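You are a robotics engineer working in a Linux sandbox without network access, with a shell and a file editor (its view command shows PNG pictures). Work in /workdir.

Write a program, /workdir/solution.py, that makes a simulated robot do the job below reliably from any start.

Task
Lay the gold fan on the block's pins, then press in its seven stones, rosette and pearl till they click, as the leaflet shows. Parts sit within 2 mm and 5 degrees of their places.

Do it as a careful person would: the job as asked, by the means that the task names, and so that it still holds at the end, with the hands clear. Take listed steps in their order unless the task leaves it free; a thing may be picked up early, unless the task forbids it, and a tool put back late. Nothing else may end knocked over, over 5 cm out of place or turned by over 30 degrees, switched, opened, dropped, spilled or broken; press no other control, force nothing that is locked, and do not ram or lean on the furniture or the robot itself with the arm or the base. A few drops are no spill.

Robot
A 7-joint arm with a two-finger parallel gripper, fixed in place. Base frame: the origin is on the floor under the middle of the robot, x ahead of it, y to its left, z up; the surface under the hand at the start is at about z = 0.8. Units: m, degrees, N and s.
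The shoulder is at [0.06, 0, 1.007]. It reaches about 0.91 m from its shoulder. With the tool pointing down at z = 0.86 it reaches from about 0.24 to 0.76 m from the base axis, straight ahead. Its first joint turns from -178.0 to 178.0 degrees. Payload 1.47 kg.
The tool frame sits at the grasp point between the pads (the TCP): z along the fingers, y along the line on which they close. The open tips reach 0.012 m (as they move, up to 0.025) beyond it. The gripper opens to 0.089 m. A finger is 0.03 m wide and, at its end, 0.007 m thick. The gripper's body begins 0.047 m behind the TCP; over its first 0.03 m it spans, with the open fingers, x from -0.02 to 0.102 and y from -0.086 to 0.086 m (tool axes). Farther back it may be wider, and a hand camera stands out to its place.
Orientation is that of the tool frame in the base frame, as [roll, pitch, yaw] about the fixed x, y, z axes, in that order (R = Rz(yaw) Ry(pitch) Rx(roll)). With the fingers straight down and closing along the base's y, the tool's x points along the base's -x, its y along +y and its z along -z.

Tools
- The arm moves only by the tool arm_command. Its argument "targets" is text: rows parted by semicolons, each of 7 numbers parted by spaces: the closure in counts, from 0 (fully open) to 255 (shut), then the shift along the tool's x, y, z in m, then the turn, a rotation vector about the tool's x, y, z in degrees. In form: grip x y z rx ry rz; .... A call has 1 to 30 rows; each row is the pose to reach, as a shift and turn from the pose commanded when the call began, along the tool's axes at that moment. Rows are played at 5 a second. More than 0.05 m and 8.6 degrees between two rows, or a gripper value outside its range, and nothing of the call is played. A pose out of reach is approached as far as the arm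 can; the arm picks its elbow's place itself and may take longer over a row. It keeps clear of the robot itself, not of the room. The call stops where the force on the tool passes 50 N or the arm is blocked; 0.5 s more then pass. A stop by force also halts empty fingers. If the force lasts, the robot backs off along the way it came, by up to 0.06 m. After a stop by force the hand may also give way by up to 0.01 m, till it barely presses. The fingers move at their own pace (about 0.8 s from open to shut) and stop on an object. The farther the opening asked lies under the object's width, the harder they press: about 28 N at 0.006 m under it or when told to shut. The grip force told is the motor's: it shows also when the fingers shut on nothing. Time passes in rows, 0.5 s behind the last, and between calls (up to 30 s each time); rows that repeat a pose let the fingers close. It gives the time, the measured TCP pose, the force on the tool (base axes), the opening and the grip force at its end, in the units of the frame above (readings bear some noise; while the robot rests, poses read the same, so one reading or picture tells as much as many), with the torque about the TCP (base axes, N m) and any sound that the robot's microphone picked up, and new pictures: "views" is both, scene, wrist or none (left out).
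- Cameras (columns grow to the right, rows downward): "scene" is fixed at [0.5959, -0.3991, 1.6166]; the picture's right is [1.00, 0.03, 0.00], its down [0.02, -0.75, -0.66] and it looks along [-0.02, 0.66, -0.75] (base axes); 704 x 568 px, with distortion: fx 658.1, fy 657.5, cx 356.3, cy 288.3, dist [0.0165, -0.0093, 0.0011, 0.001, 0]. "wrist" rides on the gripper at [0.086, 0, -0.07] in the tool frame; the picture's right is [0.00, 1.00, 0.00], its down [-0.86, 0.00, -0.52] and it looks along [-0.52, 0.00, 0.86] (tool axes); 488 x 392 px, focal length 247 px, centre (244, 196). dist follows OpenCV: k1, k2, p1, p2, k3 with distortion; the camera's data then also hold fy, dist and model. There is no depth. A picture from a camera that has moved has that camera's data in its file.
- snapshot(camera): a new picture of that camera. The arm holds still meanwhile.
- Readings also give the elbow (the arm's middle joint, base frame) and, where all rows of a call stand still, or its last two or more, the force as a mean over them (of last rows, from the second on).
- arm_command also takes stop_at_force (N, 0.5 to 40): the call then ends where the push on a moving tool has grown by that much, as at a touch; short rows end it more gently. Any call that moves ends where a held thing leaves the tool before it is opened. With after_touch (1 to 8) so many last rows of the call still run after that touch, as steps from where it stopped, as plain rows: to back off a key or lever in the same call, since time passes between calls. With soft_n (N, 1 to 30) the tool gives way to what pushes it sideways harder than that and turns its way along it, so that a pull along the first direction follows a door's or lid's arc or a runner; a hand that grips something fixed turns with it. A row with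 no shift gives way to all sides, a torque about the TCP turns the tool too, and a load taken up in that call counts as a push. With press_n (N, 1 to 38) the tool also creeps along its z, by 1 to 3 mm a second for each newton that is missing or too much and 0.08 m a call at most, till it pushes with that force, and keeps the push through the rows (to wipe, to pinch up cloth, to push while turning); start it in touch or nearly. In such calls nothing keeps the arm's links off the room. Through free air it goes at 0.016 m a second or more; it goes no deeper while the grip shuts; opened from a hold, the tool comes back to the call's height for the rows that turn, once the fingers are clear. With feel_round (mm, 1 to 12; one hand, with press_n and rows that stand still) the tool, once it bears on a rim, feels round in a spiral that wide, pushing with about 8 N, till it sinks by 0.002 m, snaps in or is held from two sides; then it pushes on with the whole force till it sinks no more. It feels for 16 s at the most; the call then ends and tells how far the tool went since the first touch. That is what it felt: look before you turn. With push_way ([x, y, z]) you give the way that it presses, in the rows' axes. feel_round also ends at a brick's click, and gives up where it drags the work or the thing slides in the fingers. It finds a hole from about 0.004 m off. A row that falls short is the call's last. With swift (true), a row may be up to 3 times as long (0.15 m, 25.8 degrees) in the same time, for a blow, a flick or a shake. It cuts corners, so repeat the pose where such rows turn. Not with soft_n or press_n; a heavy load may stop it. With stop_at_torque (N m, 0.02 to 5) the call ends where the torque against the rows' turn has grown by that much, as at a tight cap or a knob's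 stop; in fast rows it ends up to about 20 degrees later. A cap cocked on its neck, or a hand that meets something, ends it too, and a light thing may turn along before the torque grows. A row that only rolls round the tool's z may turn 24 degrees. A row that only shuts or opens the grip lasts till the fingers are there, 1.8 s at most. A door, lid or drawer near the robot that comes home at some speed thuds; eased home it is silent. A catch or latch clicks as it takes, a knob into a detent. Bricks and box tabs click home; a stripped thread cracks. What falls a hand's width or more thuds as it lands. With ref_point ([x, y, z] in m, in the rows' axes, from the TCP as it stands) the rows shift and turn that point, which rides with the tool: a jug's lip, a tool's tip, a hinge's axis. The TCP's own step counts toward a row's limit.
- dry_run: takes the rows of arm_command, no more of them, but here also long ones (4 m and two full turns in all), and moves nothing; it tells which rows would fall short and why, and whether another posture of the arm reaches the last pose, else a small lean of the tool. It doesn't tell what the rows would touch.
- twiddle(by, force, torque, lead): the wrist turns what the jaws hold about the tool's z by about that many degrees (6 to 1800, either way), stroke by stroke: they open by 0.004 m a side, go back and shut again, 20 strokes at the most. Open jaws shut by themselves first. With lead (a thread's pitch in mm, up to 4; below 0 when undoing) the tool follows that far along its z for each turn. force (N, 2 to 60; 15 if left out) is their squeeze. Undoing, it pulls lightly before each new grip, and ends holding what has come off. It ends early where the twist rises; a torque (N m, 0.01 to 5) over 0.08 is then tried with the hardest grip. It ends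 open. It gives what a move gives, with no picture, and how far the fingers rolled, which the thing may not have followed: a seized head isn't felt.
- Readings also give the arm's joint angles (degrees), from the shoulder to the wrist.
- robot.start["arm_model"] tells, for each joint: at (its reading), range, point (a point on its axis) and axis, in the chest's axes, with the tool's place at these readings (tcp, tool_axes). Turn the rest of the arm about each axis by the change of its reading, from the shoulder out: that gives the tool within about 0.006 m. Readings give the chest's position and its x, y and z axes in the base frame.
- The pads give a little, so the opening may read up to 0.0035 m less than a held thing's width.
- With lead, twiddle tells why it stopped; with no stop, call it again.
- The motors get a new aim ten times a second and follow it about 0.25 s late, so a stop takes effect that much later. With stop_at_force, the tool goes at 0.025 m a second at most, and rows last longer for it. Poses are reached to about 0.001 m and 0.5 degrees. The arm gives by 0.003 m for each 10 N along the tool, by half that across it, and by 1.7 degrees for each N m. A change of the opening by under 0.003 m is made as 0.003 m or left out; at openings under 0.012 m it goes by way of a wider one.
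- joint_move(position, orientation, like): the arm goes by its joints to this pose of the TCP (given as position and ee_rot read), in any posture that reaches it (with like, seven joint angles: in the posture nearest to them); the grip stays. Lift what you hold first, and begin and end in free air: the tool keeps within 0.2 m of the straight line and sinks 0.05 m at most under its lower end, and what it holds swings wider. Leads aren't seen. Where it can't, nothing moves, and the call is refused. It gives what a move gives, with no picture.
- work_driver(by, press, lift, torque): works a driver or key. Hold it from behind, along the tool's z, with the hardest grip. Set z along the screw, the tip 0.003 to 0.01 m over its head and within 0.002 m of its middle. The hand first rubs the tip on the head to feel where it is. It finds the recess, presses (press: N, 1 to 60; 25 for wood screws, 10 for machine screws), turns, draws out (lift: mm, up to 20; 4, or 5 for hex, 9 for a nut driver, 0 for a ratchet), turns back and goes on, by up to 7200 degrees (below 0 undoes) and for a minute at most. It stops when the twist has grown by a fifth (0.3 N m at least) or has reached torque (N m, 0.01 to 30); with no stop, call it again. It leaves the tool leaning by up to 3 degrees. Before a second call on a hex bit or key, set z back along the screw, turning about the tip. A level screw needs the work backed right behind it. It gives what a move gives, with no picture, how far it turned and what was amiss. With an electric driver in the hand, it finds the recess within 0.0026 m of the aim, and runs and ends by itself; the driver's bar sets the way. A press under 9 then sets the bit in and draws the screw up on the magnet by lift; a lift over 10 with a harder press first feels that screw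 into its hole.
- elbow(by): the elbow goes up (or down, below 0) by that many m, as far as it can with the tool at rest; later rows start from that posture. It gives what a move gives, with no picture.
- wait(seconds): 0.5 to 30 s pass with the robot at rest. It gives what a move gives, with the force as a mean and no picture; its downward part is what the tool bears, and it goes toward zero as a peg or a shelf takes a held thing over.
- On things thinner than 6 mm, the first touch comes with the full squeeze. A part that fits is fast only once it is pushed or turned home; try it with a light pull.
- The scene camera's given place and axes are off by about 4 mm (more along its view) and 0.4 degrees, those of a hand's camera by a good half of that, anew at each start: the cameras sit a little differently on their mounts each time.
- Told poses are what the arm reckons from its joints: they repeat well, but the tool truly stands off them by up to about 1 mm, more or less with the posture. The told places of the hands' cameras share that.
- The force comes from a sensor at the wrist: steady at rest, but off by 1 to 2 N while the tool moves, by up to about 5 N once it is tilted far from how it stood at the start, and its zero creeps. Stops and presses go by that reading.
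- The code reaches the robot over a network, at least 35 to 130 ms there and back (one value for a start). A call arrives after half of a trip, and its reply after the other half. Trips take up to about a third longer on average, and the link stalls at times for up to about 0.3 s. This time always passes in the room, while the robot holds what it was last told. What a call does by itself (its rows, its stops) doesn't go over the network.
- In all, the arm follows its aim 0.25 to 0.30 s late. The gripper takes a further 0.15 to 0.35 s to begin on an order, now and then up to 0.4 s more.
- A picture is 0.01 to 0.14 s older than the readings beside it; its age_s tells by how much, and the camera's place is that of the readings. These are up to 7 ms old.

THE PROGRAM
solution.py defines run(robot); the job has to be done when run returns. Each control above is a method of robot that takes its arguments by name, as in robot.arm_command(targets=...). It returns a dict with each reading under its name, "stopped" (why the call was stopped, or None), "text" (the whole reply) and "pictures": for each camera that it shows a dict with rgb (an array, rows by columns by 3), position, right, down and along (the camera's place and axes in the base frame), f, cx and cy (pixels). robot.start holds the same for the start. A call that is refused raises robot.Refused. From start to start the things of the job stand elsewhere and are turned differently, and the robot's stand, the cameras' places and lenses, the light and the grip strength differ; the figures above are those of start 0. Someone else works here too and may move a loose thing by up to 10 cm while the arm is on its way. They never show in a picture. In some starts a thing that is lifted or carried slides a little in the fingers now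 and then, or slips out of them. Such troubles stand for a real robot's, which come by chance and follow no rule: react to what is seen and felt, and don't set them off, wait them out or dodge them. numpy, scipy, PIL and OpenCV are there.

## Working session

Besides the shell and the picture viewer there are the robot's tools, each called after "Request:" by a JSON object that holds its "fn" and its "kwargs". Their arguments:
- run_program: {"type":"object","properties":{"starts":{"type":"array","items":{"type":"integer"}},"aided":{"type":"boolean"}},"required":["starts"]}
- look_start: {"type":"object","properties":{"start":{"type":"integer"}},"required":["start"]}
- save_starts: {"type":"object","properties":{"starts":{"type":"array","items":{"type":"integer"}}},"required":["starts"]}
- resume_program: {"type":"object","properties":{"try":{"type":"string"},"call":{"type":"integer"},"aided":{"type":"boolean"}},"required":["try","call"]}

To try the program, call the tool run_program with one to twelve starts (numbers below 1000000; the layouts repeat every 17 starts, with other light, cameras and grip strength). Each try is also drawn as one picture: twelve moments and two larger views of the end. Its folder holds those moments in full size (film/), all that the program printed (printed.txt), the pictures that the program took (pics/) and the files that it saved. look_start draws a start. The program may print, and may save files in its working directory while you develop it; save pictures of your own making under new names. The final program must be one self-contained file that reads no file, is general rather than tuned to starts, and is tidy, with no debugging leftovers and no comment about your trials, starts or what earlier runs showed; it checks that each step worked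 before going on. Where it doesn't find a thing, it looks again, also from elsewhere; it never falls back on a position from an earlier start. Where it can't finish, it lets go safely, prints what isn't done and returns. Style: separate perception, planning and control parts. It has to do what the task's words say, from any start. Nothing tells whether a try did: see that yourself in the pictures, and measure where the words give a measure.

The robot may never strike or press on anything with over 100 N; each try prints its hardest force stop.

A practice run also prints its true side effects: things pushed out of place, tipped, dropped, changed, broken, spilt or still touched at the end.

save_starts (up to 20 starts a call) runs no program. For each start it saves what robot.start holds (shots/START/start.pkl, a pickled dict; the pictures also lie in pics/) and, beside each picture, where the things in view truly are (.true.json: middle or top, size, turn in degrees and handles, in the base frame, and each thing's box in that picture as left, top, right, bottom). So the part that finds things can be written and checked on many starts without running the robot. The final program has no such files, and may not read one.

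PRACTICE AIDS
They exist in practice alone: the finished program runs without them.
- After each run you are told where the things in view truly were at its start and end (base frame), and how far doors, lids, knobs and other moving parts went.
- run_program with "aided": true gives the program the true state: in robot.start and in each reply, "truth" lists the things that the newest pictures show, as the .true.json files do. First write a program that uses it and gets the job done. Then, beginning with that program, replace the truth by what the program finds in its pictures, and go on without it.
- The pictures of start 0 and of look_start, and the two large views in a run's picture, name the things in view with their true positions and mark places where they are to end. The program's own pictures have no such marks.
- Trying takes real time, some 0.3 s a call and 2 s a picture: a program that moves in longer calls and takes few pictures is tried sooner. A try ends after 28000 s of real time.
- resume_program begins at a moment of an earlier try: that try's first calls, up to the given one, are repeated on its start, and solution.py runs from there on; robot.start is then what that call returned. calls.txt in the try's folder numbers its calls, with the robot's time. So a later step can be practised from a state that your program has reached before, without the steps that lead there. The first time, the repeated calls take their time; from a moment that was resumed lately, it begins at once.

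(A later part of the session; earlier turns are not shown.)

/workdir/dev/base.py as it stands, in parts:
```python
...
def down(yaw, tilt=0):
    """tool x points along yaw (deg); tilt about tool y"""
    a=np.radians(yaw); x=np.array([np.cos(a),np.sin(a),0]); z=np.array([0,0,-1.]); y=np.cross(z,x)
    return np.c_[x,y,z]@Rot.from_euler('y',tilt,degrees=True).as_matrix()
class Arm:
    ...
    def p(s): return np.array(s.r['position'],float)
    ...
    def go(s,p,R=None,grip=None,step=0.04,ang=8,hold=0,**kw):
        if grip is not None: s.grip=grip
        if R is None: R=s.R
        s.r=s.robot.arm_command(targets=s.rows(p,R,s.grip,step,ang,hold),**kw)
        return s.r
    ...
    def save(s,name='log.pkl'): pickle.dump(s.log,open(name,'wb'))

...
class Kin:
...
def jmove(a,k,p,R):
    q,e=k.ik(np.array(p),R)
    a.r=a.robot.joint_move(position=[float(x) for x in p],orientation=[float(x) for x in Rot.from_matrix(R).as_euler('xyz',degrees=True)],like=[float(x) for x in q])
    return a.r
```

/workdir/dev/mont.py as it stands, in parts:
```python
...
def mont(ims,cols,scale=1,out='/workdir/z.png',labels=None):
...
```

View /workdir/z.png

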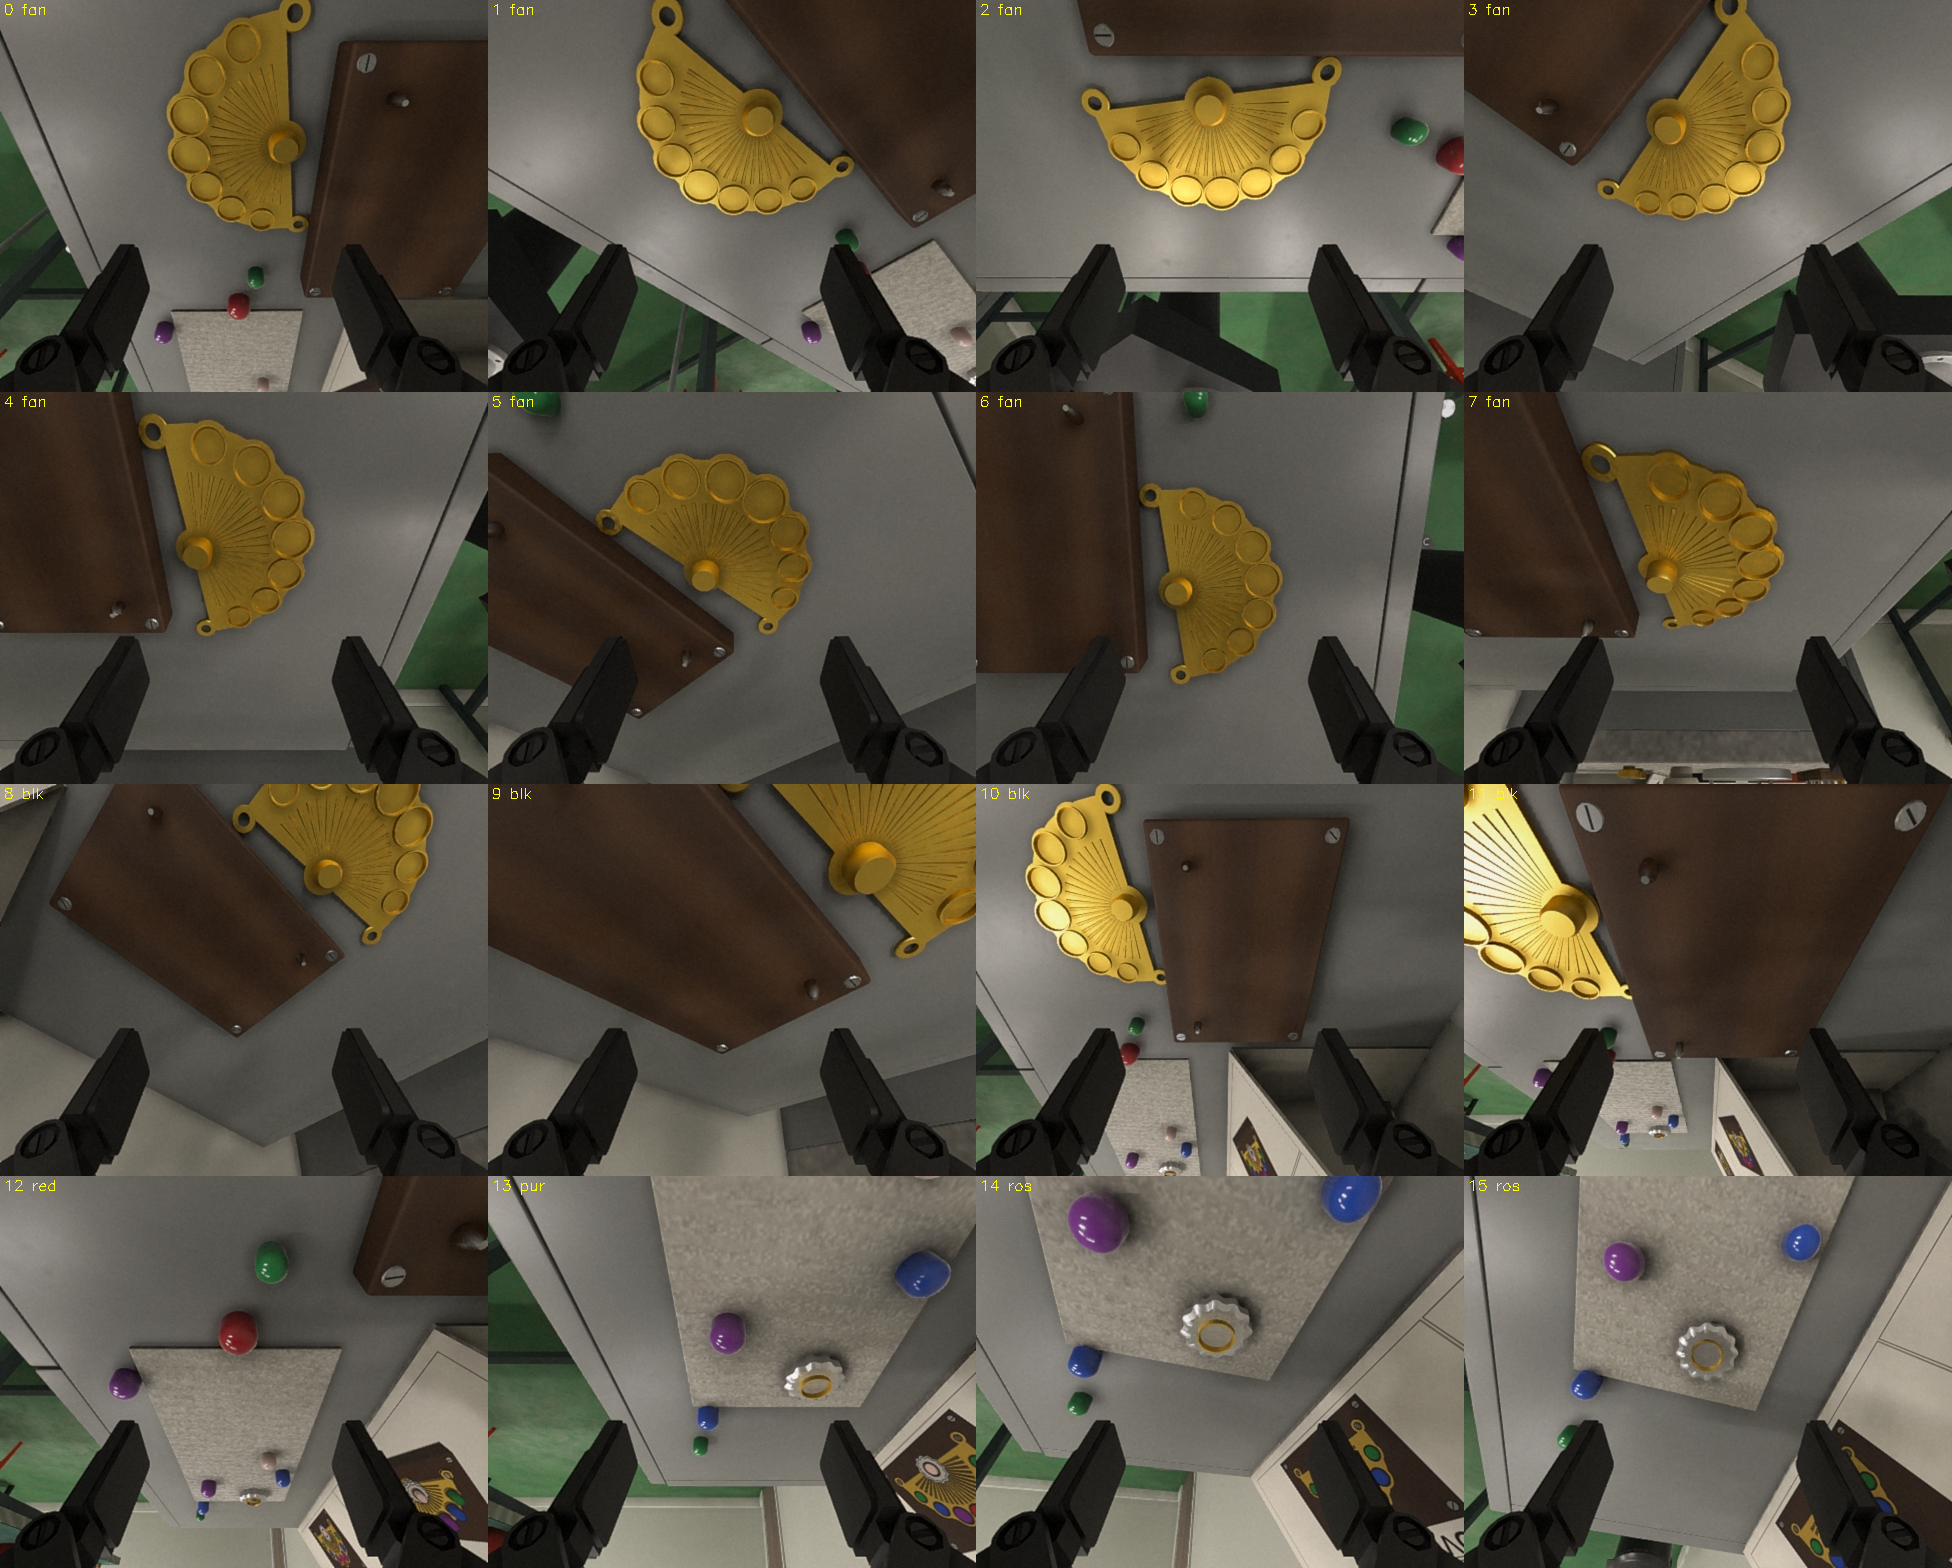

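```bash
cd /workdir; cat > dev/geo.py <<'EOF'
import numpy as np, cv2, pickle
from scipy.spatial.transform import Rotation as Rot
def camRt(p):
    R=np.c_[p['right'],p['down'],p['along']]; u,_,v=np.linalg.svd(R); return u@v,np.array(p['position'],float)
def proj(p,X,Rt=None):
    R,t=Rt or camRt(p); c=(X-t)@R
    return np.stack([p['f']*c[...,0]/c[...,2]+p['cx'],p['f']*c[...,1]/c[...,2]+p['cy']],-1)
def ortho(p,c,yaw,z,w,h,res,Rt=None):
    a=np.radians(yaw); ex=np.array([np.cos(a),np.sin(a),0]); ey=np.array([-np.sin(a),np.cos(a),0])
    i,j=np.meshgrid(np.arange(w)-w/2,np.arange(h)-h/2)
    X=np.array([c[0],c[1],z])+i[...,None]*res*ex-j[...,None]*res*ey
    uv=(proj(p,X,Rt)-0.5).astype(np.float32)
    return cv2.remap(p['rgb'][:,:,::-1],uv[...,0],uv[...,1],cv2.INTER_CUBIC)
def grid(im,step):
    im=im.copy(); h,w=im.shape[:2]
    for x in range(w//2%step,w,step): im[::4,x]=(255,255,0)
    for y in range(h//2%step,h,step): im[y,::4]=(255,255,0)
    return im
EOF
cd dev; cat > t.py <<'EOF'
from geo import *; from mont import mont
L=pickle.load(open('../runs/003_start0/log.pkl','rb'))
mont([grid(ortho(L[i]['pic'],[0.453,0.337],142,0.803,980,640,0.001/7),70) for i in (0,1,2,4,5,6)],2)
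ims=[]
for i,(x,y) in [(9,(380,80)),(9,(325,205)),(11,(185,85)),(11,(100,130)),(12,(238,155)),(12,(272,87)),(14,(240,150)),(15,(243,175)),(13,(328,203)),(14,(122,46)),(7,(135,70)),(7,(260,110))]:
    ims.append(cv2.getRectSubPix(L[i]['pic']['rgb'][:,:,::-1].copy(),(90,90),(x,y)))
mont(ims,4,5,'../z2.png')
EOF
python3 t.py
```

```text
(no output)
```

View /workdir/z.png

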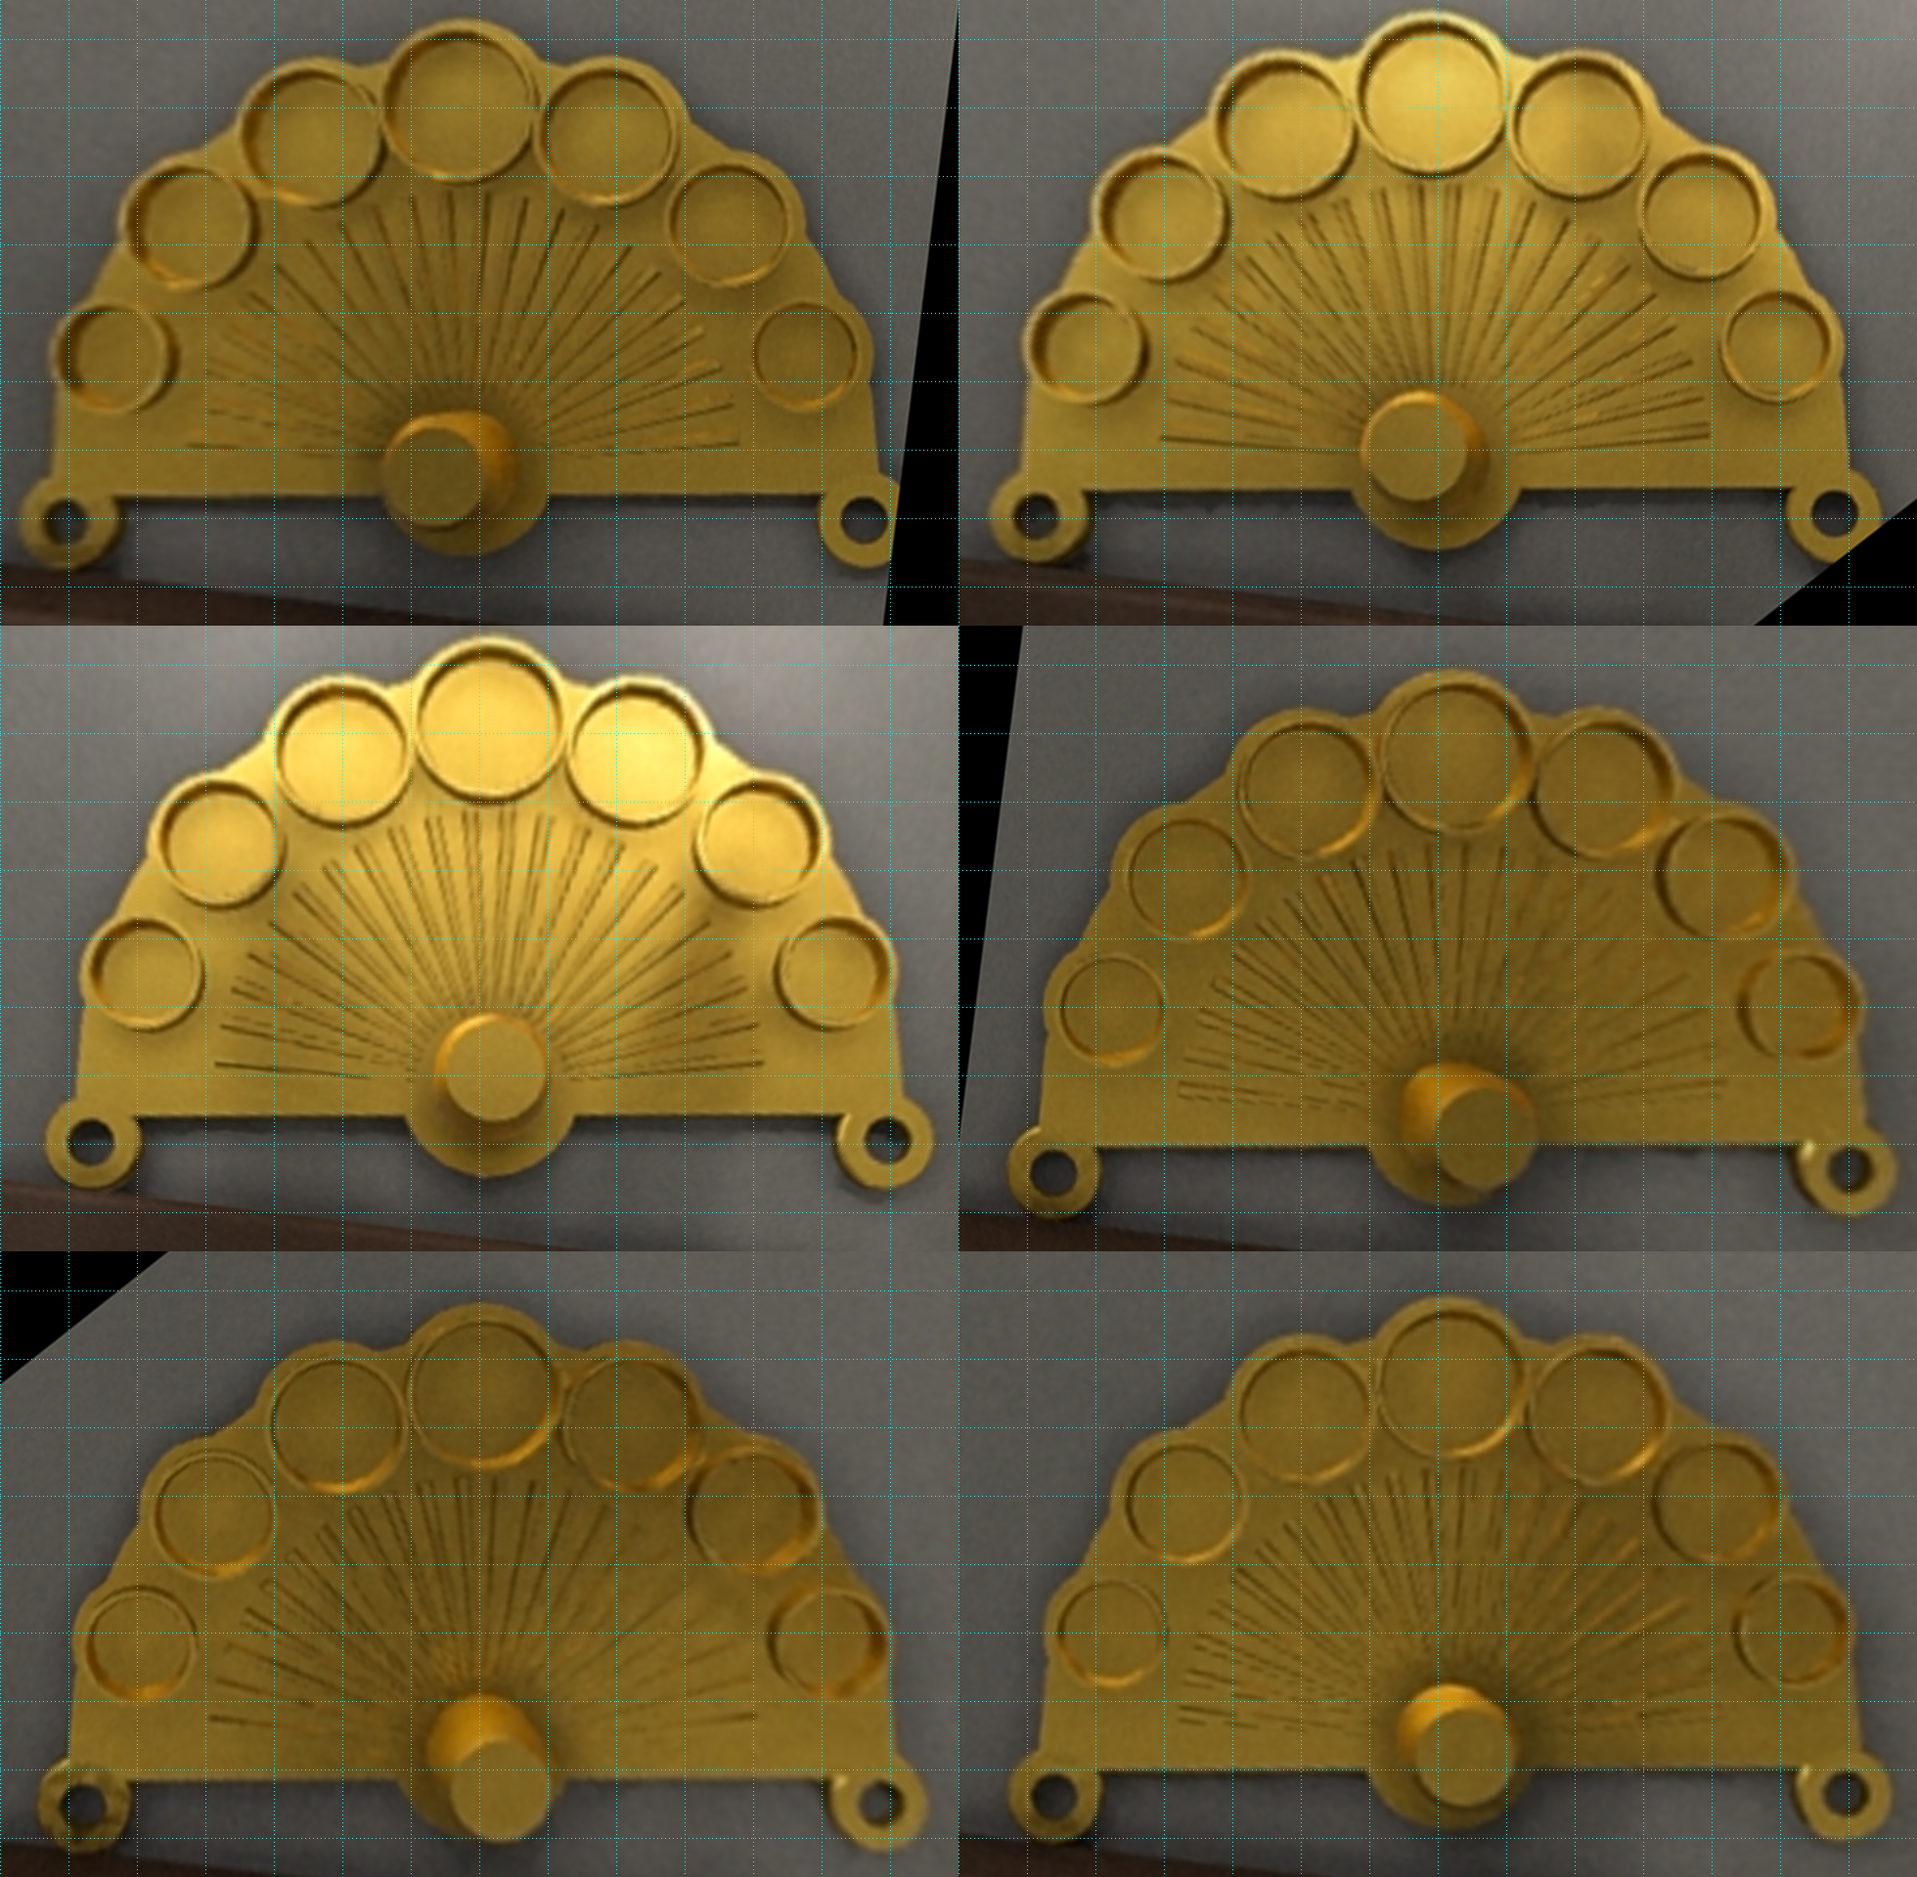

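View /workdir/z2.png

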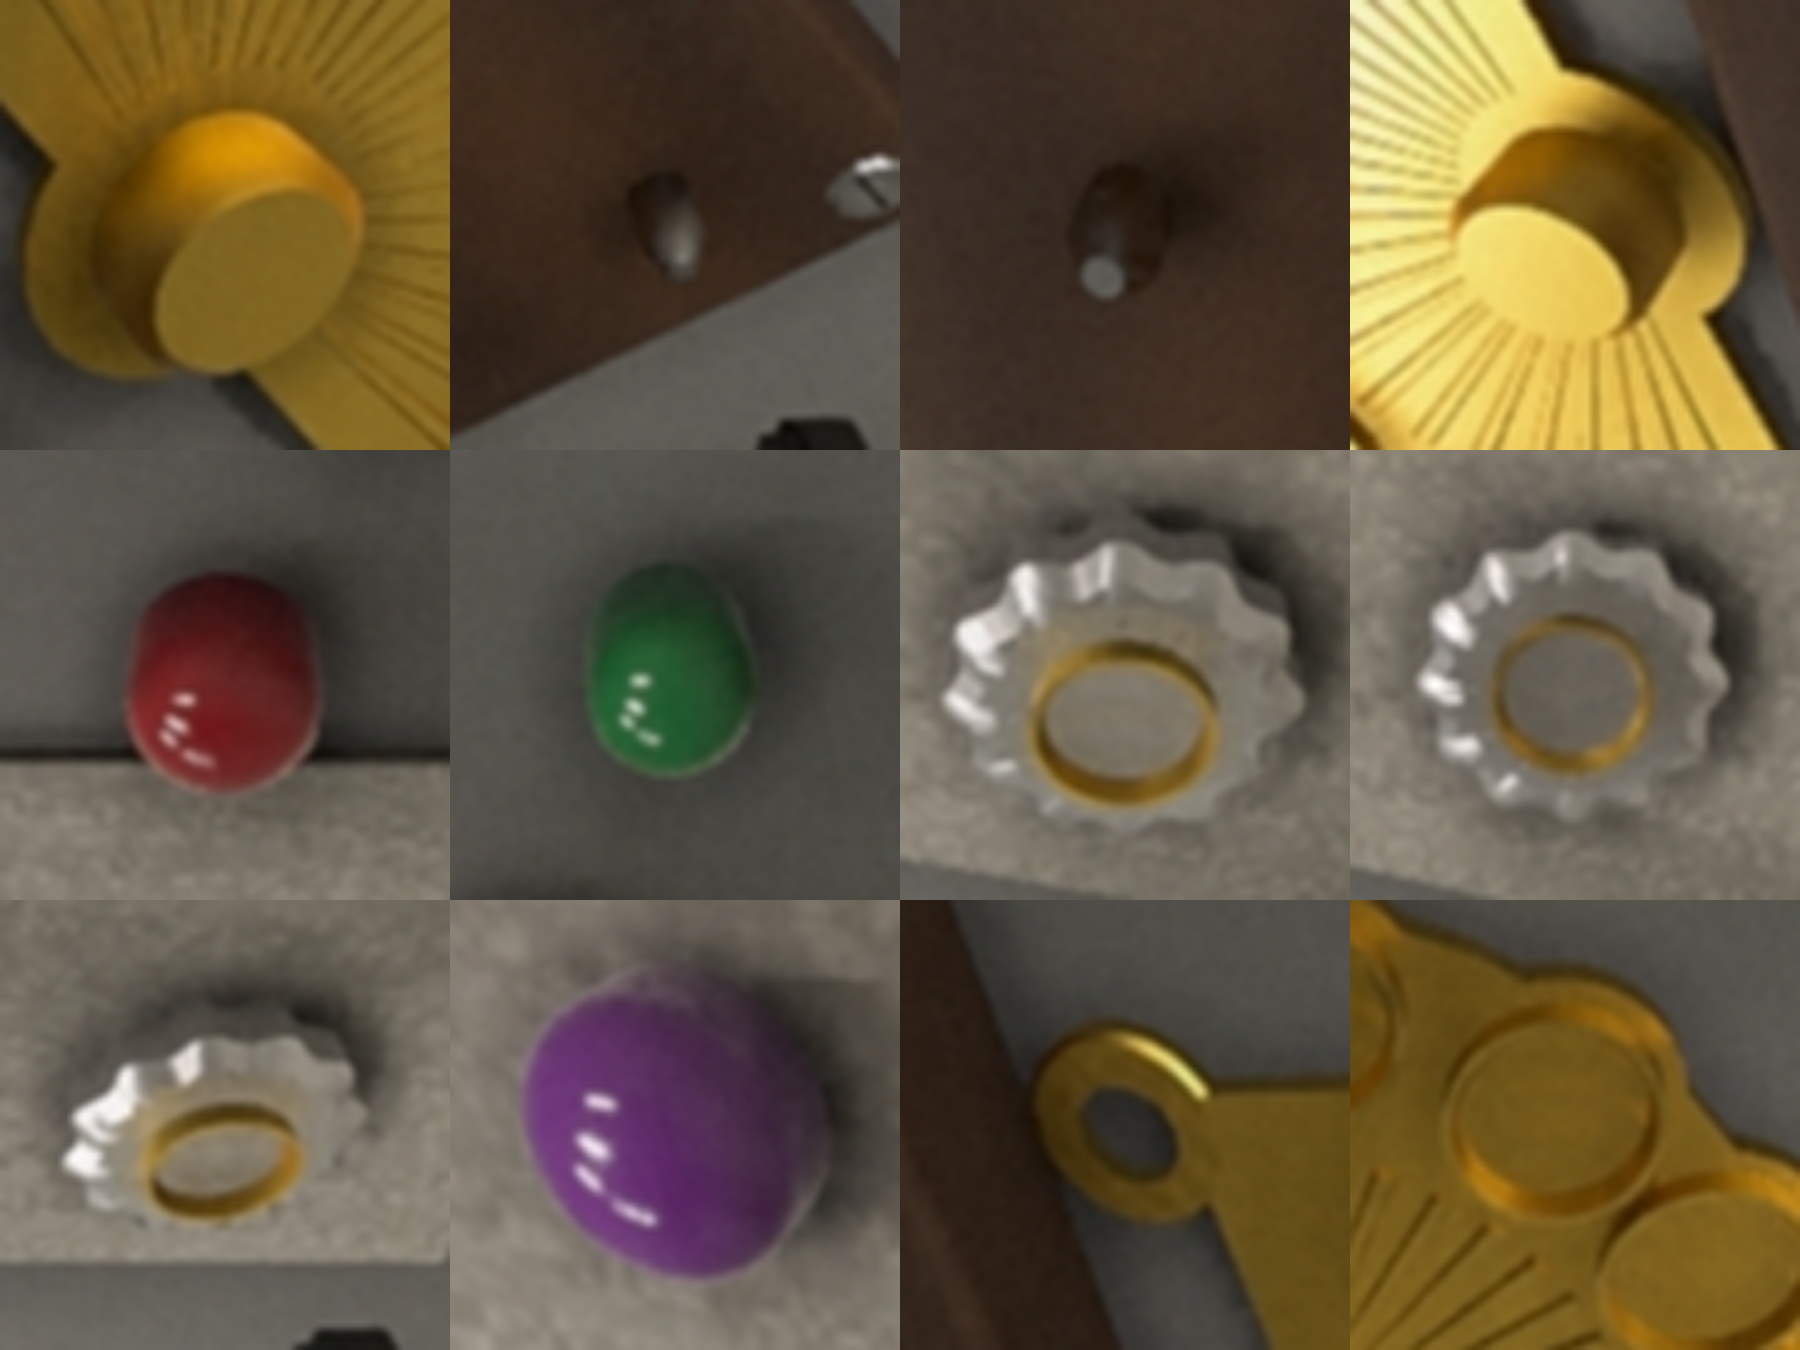

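```bash
cd /workdir/dev; cat > t.py <<'EOF'
from geo import *
for i in range(0,17,3):
    d=pickle.load(open(f'../shots/{i}/start.pkl','rb')); p=d['pictures']['wrist']; R,t=camRt(p); Rt=Rot.from_euler('xyz',d['ee_rot'],degrees=True).as_matrix()
    print(np.round(Rt.T@(t-d['position'])*1000,2),np.round((Rt.T@R)[:,2],4))
L=pickle.load(open('../runs/003_start0/log.pkl','rb'))+pickle.load(open('../runs/002_start0/log.pkl','rb'))
A=[]
for l in L:
    d=l['r'];R,t=camRt(l['pic']); Rt=Rot.from_euler('xyz',d['ee_rot'],degrees=True).as_matrix()
    A.append(np.r_[Rt.T@(t-d['position'])*1000,(Rt.T@R)[:,2],l['pic']['age_s']])
A=np.array(A); print(np.round(np.median(A,0),4),np.round(A.std(0),4))
EOF
python3 t.py
cat > fanfit.py <<'EOF'
from geo import *; from mont import mont
from scipy.optimize import least_squares
from scipy.ndimage import map_coordinates
names='t arc ang lobe bez hb R base hub ex ey er eh et post bias'.split()
S0=dict(t=3,arc=53,ang=24,lobe=2.3,bez=1.3,hb=5,R=60,base=4,hub=12.5,ex=58,ey=8,er=6.5,eh=3.3,et=3,post=8,bias=0)
RS=[6.5,7.5,8.5,9.5,8.5,7.5,6.5]
def circ(c,r,z,n=48):
    a=np.arange(n)*2*np.pi/n; return np.c_[c[0]+r*np.cos(a),c[1]+r*np.sin(a),np.full(n,z)],np.c_[np.cos(a),np.sin(a),np.zeros(n)]
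def prisms(S):
    out=[]
    a0=np.arcsin(4/60); a=np.linspace(-a0,np.pi+a0,120); xs=np.linspace(-59,59,80)
    P=np.r_[np.c_[S['R']*np.cos(a),S['R']*np.sin(a)],np.c_[xs,np.full(80,-S['base'])]]; N=np.r_[np.c_[np.cos(a),np.sin(a),0*a],np.tile([0,-1,0],(80,1))]
    out.append(('plate',np.c_[P,np.zeros(200)],N,0,S['t']))
    for k,r in enumerate(RS):
        b=np.radians(S['ang']*(k-3)); c=S['arc']*np.array([np.sin(b),np.cos(b)])
        out.append(('lobe%d'%k,*circ(c,r+S['lobe'],0),0,S['t'])); out.append(('bez%d'%k,*circ(c,r+S['bez'],0),S['t'],S['hb']))
    out.append(('hub',*circ((0,0),S['hub'],0),0,S['t'])); out.append(('post',*circ((0,0),S['post'],0),S['t'],13))
    for s in(-1,1): out.append(('eye',*circ((s*S['ex'],-S['ey']),S['er'],0,32),0,S['et']))
    return out
def pts(S):
    P=[];N=[];T=[]
    for n,p,nn,z0,z1 in prisms(S):
        for z,tag in((z0,'b'),(z1,'t')): P.append(p+[0,0,z]);N.append(nn);T+=[n+tag]*len(p)
    for s in(-1,1):
        p,nn=circ((s*S['ex'],-S['ey']),S['eh'],S['et'],16); P.append(p);N.append(-nn);T+=['holet']*16
    return np.vstack(P),np.vstack(N),np.array(T)
def W(x,P): return Rot.from_rotvec([x[3],x[4],0]).apply(Rot.from_rotvec([0,0,x[5]]).apply(P))*1e-3+x[:3]*1e-3
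def measure(pic,x,S,rng):
    P,N,T=pts(S); uv=proj(pic,W(x,P)); tg=proj(pic,W(x,P+np.cross([0,0,1],N)*0.01))-uv; n=np.c_[-tg[:,1],tg[:,0]]; n/=np.linalg.norm(n,axis=1)[:,None]
    n*=np.sign((n*(proj(pic,W(x,P+N*0.01))-uv)).sum(1))[:,None]
    M=np.zeros((392*4,488*4),np.uint8)
    for _,p,_,z0,z1 in prisms(S):
        cv2.fillConvexPoly(M,cv2.convexHull(np.round((proj(pic,W(x,np.r_[p+[0,0,z0],p+[0,0,z1]]))*4-0.5)*16).astype(np.int32)),1,shift=4)
    at=lambda q: map_coordinates(M,[q[:,1]*4-.5,q[:,0]*4-.5],order=0,cval=1)
    ok=(at(uv+0.4*n)==0)&(at(uv+3*n)==0)
    C=camRt(pic)[1]; far=((W(x,P+N)-W(x,P))*(C-W(x,P))).sum(1)<0
    ok|=(T=='holet')&far
    ok&=(uv[:,0]>5)&(uv[:,0]<483)&(uv[:,1]>5)&(uv[:,1]<387)&~((uv[:,1]>240)&(abs(uv[:,0]-244)>80))
    im=cv2.GaussianBlur(pic['rgb'].astype(np.float32),(0,0),0.5); g=(im[...,0]+im[...,1])/2-im[...,2]
    s=np.arange(-rng,rng+.01,.25); q=uv[:,None]+s[None,:,None]*n[:,None]-0.5
    pr=map_coordinates(g,[q[...,1],q[...,0]],order=3); d=-(pr[:,4:]-pr[:,:-4]); j=d.argmax(1); ok&=(j>0)&(j<d.shape[1]-1)&(d.max(1)>8); j=np.clip(j,1,d.shape[1]-2); i=np.arange(len(j))
    a,b,c=d[i,j-1],d[i,j],d[i,j+1]; off=s[j+2]+0.25*0.5*(a-c)/np.minimum(a-2*b+c,-1e-6)
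    return np.flatnonzero(ok),(uv+off[:,None]*n)[ok],n[ok]
if __name__=='__main__':
    L=pickle.load(open('../runs/003_start0/log.pkl','rb'))[:8]+pickle.load(open('../runs/002_start0/log.pkl','rb'))[1:4]
    S=dict(S0); X=[]
    for l in L:
        pic=l['pic']; x=np.array([453+0.616*-0+16.5,337+21,800,0,0,np.radians(142)])
        for it,rng in enumerate((14,10,6,3,3,3)):
            idx,q,n=measure(pic,x,S,rng); P=pts(S)[0][idx]; free=[0,1,5] if it<2 else list(range(6))
            def f(y):
                z=x.copy(); z[free]=y; return ((proj(pic,W(z,P))-q)*n).sum(1)
            o=least_squares(f,x[free],loss='cauchy',f_scale=rng/6,x_scale='jac'); x[free]=o.x
        X.append(x)
    X=np.array(X); fr=[k for k in names if k not in('ex','post','bias')]
    for it in range(4):
        ms=[measure(l['pic'],x,S,3) for l,x in zip(L,X)]; T=pts(S)[2]
        def f(y):
            s=dict(S); s.update(zip(fr,y[:len(fr)])); P=pts(s)[0]; xx=y[len(fr):].reshape(-1,6)
            return np.concatenate([((proj(l['pic'],W(x,P[i]))-q)*n).sum(1)*np.where(np.char.endswith(T[i],'t'),1,0.2) for l,x,(i,q,n) in zip(L,xx,ms)]+[(y[:len(fr)]-[S0[k] for k in fr])*0.3])
        o=least_squares(f,np.r_[[S[k] for k in fr],X.ravel()],loss='soft_l1',f_scale=0.2,x_scale='jac'); S.update(zip(fr,o.x[:len(fr)])); X=o.x[len(fr):].reshape(-1,6)
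        print({k:round(float(v),2) for k,v in S.items()},np.median(abs(o.fun)))
    print(np.round(X*[1,1,1,57.3,57.3,57.3],2))
    P=pts(S)[0]; rr=np.concatenate([((proj(l['pic'],W(x,P[i]))-q)*n).sum(1) for l,x,(i,q,n) in zip(L,X,ms)]); tt=np.concatenate([T[m[0]] for m in ms]); pp=np.vstack([P[m[0]] for m in ms])
    for t in sorted(set(tt)): print(t,(tt==t).sum(),np.round(np.percentile(rr[tt==t],[16,50,84]),2),end=' | ')
    an=np.degrees(np.arctan2(abs(pp[:,0]),pp[:,1]))
    for a in range(0,100,3):
        m=(tt=='platet')&(an>=a)&(an<a+3)&(pp[:,1]>-3.5)
        if m.sum(): print(a,m.sum(),round(np.median(rr[m]),2),end=' | ')
    pickle.dump((S,X),open('fan.pkl','wb'))
    ims=[]
    for l,x,(i,q,n) in list(zip(L,X,ms))[1:7:5]:
        im=cv2.resize(l['pic']['rgb'][:,:,::-1],None,fx=4,fy=4,interpolation=cv2.INTER_CUBIC); uv=proj(l['pic'],W(x,P))
        for u in uv[i]: cv2.circle(im,tuple(np.round(u*4-.5).astype(int)),1,(255,0,255),-1)
        for u in uv[np.char.startswith(T,'bez')&np.char.endswith(T,'t')|(T=='postt')]: cv2.circle(im,tuple(np.round(u*4-.5).astype(int)),1,(255,0,0),-1)
        a=np.maximum(uv.min(0)*4-10,0).astype(int); b=(uv.max(0)*4+10).astype(int); ims.append(im[a[1]:b[1],a[0]:b[0]])
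    mont(ims,2)
EOF
time python3 fanfit.py
```

```text
[ 85.32  -0.3  -71.15] [-5.188e-01 -3.000e-04  8.549e-01]
[ 85.6   0.2 -71.5] [-5.179e-01  3.000e-04  8.555e-01]
[ 86.1   0.1 -71. ] [-5.165e-01  5.000e-04  8.563e-01]
[ 86.1  -0.4 -70.9] [-0.5165 -0.0009  0.8563]
[ 85.9   0.4 -71.4] [-5.159e-01 -3.000e-04  8.566e-01]
[ 85.6   0.4 -71.4] [-0.5169  0.0012  0.856 ]
[ 8.57680e+01 -1.53300e-01 -7.12262e+01 -5.17900e-01 -2.00000e-04
  8.55400e-01  3.40000e-02] [0.3286 0.4294 0.2636 0.0011 0.0013 0.0006 0.0097]
{'t': 3.66, 'arc': 51.98, 'ang': 24.05, 'lobe': 3.38, 'bez': 2.37, 'hb': 5.68, 'R': 59.86, 'base': 4.21, 'hub': 13.01, 'ex': 58.0, 'ey': 8.13, 'er': 6.69, 'eh': 3.29, 'et': 3.43, 'post': 8.0, 'bias': 0.0} 0.10566266147481557
{'t': 3.63, 'arc': 51.77, 'ang': 24.02, 'lobe': 3.63, 'bez': 2.61, 'hb': 5.7, 'R': 59.87, 'base': 4.18, 'hub': 12.98, 'ex': 58.0, 'ey': 8.08, 'er': 6.7, 'eh': 3.29, 'et': 3.47, 'post': 8.0, 'bias': 0.0} 0.10168367243863902
{'t': 3.71, 'arc': 51.74, 'ang': 24.02, 'lobe': 3.67, 'bez': 2.62, 'hb': 5.82, 'R': 59.87, 'base': 4.17, 'hub': 12.97, 'ex': 58.0, 'ey': 8.07, 'er': 6.7, 'eh': 3.29, 'et': 3.55, 'post': 8.0, 'bias': 0.0} 0.10170252540189464
{'t': 3.69, 'arc': 51.75, 'ang': 24.02, 'lobe': 3.66, 'bez': 2.63, 'hb': 5.77, 'R': 59.87, 'base': 4.17, 'hub': 12.97, 'ex': 58.0, 'ey': 8.06, 'er': 6.7, 'eh': 3.29, 'et': 3.53, 'post': 8.0, 'bias': 0.0} 0.10155701101538239
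[[ 4.6821e+02  3.5336e+02  8.0013e+02 -0.0000e+00 -4.0000e-02  1.4218e+02]
 [ 4.6639e+02  3.5373e+02  8.0016e+02 -1.4000e-01  5.0000e-02  1.4221e+02]
 [ 4.6515e+02  3.5489e+02  7.9994e+02 -4.1000e-01  2.0000e-02  1.4214e+02]
 [ 4.6564e+02  3.5751e+02  8.0002e+02 -5.2000e-01  2.0000e-02  1.4223e+02]
 [ 4.6746e+02  3.5844e+02  7.9979e+02 -2.1000e-01  7.0000e-02  1.4224e+02]
 [ 4.6937e+02  3.5820e+02  7.9993e+02  5.0000e-02  5.0000e-02  1.4227e+02]
 [ 4.6743e+02  3.5842e+02  7.9900e+02 -1.3000e-01 -2.5000e-01  1.4219e+02]
 [ 4.6753e+02  3.5841e+02  8.0054e+02 -2.8000e-01  2.5000e-01  1.4220e+02]
 [ 4.7103e+02  3.5641e+02  8.0097e+02 -7.7000e-01  5.6000e-01  1.4219e+02]
 [ 4.7066e+02  3.5681e+02  8.0087e+02  6.0000e-02 -2.0000e-02  1.4222e+02]
 [ 4.7083e+02  3.5608e+02  8.0000e+02 -2.8000e-01  1.3000e-01  1.4209e+02]]
bez0t 51 [-0.22 -0.11  0.04] | bez1t 37 [-0.16 -0.01  0.09] | bez2t 46 [-0.07  0.06  0.15] | bez3t 59 [-0.13  0.04  0.18] | bez4t 60 [-0.23 -0.01  0.18] | bez5t 69 [-0.22  0.02  0.17] | bez6t 80 [-0.19  0.05  0.21] | eyeb 162 [-0.02  0.92  1.8 ] | eyet 281 [-0.18  0.    0.15] | holet 146 [-0.26 -0.08  0.21] | hubb 54 [-0.16  0.3   0.71] | hubt 142 [-0.2  -0.    0.21] | lobe0b 16 [-0.02  0.15  0.8 ] | lobe0t 86 [-0.15 -0.04  0.05] | lobe1b 37 [-0.19  0.22  0.79] | lobe1t 98 [-0.14 -0.02  0.14] | lobe2b 48 [0.06 0.34 0.87] | lobe2t 108 [-0.13  0.01  0.15] | lobe3b 45 [-0.05  0.44  0.93] | lobe3t 119 [-0.12 -0.01  0.11] | lobe4b 37 [-0.02  0.39  0.8 ] | lobe4t 113 [-0.13 -0.    0.11] | lobe5b 21 [-0.19  0.26  0.92] | lobe5t 103 [-0.15  0.02  0.14] | lobe6b 5 [0.12 0.48 0.65] | lobe6t 81 [-0.2  -0.    0.13] | plateb 228 [-0.01  0.36  0.82] | platet 853 [-0.14 -0.    0.15] | postt 73 [-0.22  0.39  0.73] | 9 17 0.03 | 12 19 0.14 | 33 34 0.14 | 36 36 0.09 | 39 12 -0.38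 | 54 15 -0.17 | 57 41 -0.01 | 60 42 0.0 | 63 38 0.07 | 78 20 -0.15 | 81 41 -0.02 | 84 39 0.16 | 87 38 -0.08 | 90 15 -0.4 | 
real	0m7.608s
user	0m9.932s
sys	0m0.272s
```

View /workdir/z.png

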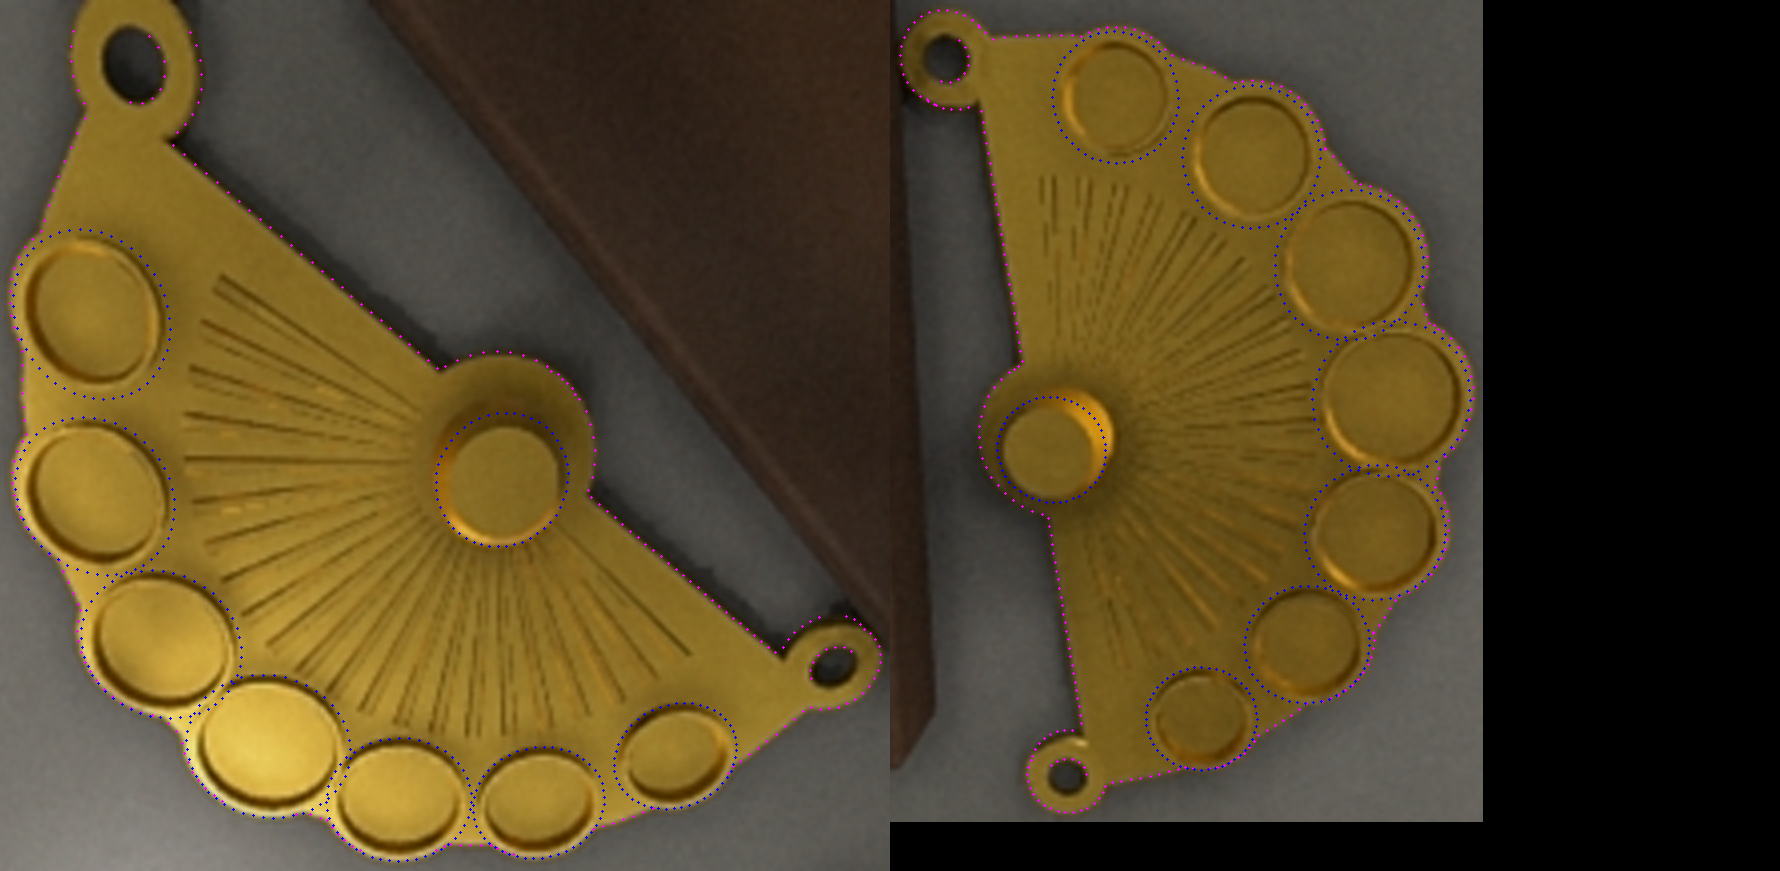

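```bash
cd /workdir; cat dev/base.py > solution.py; cat >> solution.py <<'EOF'
def run(robot):
    a=Arm(robot); k=Kin(robot.start)
    def snap(tag):
        r=robot.snapshot(camera='wrist')
        if not a.log: print({k:v for k,v in r.items() if k!='pictures'})
        a.log.append(dict(tag=tag,pic=r['pictures']['wrist'],r={k:v for k,v in a.r.items() if k!='pictures'}))
    def cmd(t,tag):
        a.r=robot.arm_command(targets=t); snap(tag)
    jmove(a,k,[0.426,0.31,0.95],down(45))
    a.go([0.426,0.31,0.865]); snap('arr')
    a.r=robot.wait(seconds=0.5); snap('w')
    a.r=robot.wait(seconds=1); snap('w')
    for i in range(10): cmd(';'.join(['0 0.0003 0 0 0 0 0']*3),'x+.3')
    for i in range(8): cmd(';'.join(['0 -0.0003 0 0 0 0 0']*3),'x-.3')
    for i in range(6): cmd(';'.join(['0 0 0 0.0003 0 0 0']*3),'z+.3')
    for i in range(6): cmd(';'.join(['0 0 0 0 0.1 0 0']*3),'rx+.1')
    for i in range(8): cmd('0 0.004 0 -0.004 0 0 0;'+';'.join(['0 0.0002 0 0 0 0 0']*3),'loop x+.2')
    a.save()
EOF
```

```text
(no output)
```

Request:
{"fn": "run_program", "kwargs": {"starts": [0]}}

```text
start 0: the program ran to its end; ended at 57 s after 83 calls; force stops 0; side effects: none; picture: runs/004_start0/film.png
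truly, at the start (base frame, m): fan setting middle [0.453, 0.337, 0.807], turned 142.0 degrees; green stone middle [0.533, 0.274, 0.807], turned 145.0 degrees; blue stone middle [0.71, 0.008, 0.809], turned 30.0 degrees; purple stone middle [0.526, 0.164, 0.808], turned 24.0 degrees; red stone middle [0.547, 0.24, 0.808], turned 131.0 degrees; purple stone middle [0.668, 0.07, 0.811], turned 106.0 degrees; blue stone middle [0.702, 0.145, 0.81], turned 46.0 degrees; green stone middle [0.734, -0.03, 0.807], turned -108.0 degrees; rosette middle [0.727, 0.081, 0.809], turned 105.0 degrees; pearl middle [0.663, 0.16, 0.81], turned -28.0 degrees
truly, at the end (base frame, m): fan setting middle [0.453, 0.337, 0.807], turned 142.0 degrees; green stone middle [0.533, 0.274, 0.807], turned 145.0 degrees; blue stone middle [0.71, 0.008, 0.809], turned 30.0 degrees; purple stone middle [0.526, 0.164, 0.808], turned 24.0 degrees; red stone middle [0.547, 0.24, 0.808], turned 131.0 degrees; purple stone middle [0.668, 0.07, 0.811], turned 106.0 degrees; blue stone middle [0.702, 0.145, 0.81], turned 46.0 degrees; green stone middle [0.734, -0.03, 0.807], turned -108.0 degrees; rosette middle [0.727, 0.081, 0.809], turned 105.0 degrees; pearl middle [0.663, 0.16, 0.81], turned -28.0 degrees; pouring funnel middle [0.209, 0.636, 0.893], turned -45.0 degrees; leaflet middle [0.83, 0.229, 0.933], turned -45.0 degrees; left low cupboard door middle [0.346, 0.274, 0.441], turned to 0.0 degrees (shut 0.0, open 108.0)
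truly, parts that move: left low cupboard door turns from 0 (shut) to 108 (open) degrees: 0 at the start, 0 to 0 on the way, 0 at the end
{'stopped': None, 'text': 'taken', 'taken': ''}
```

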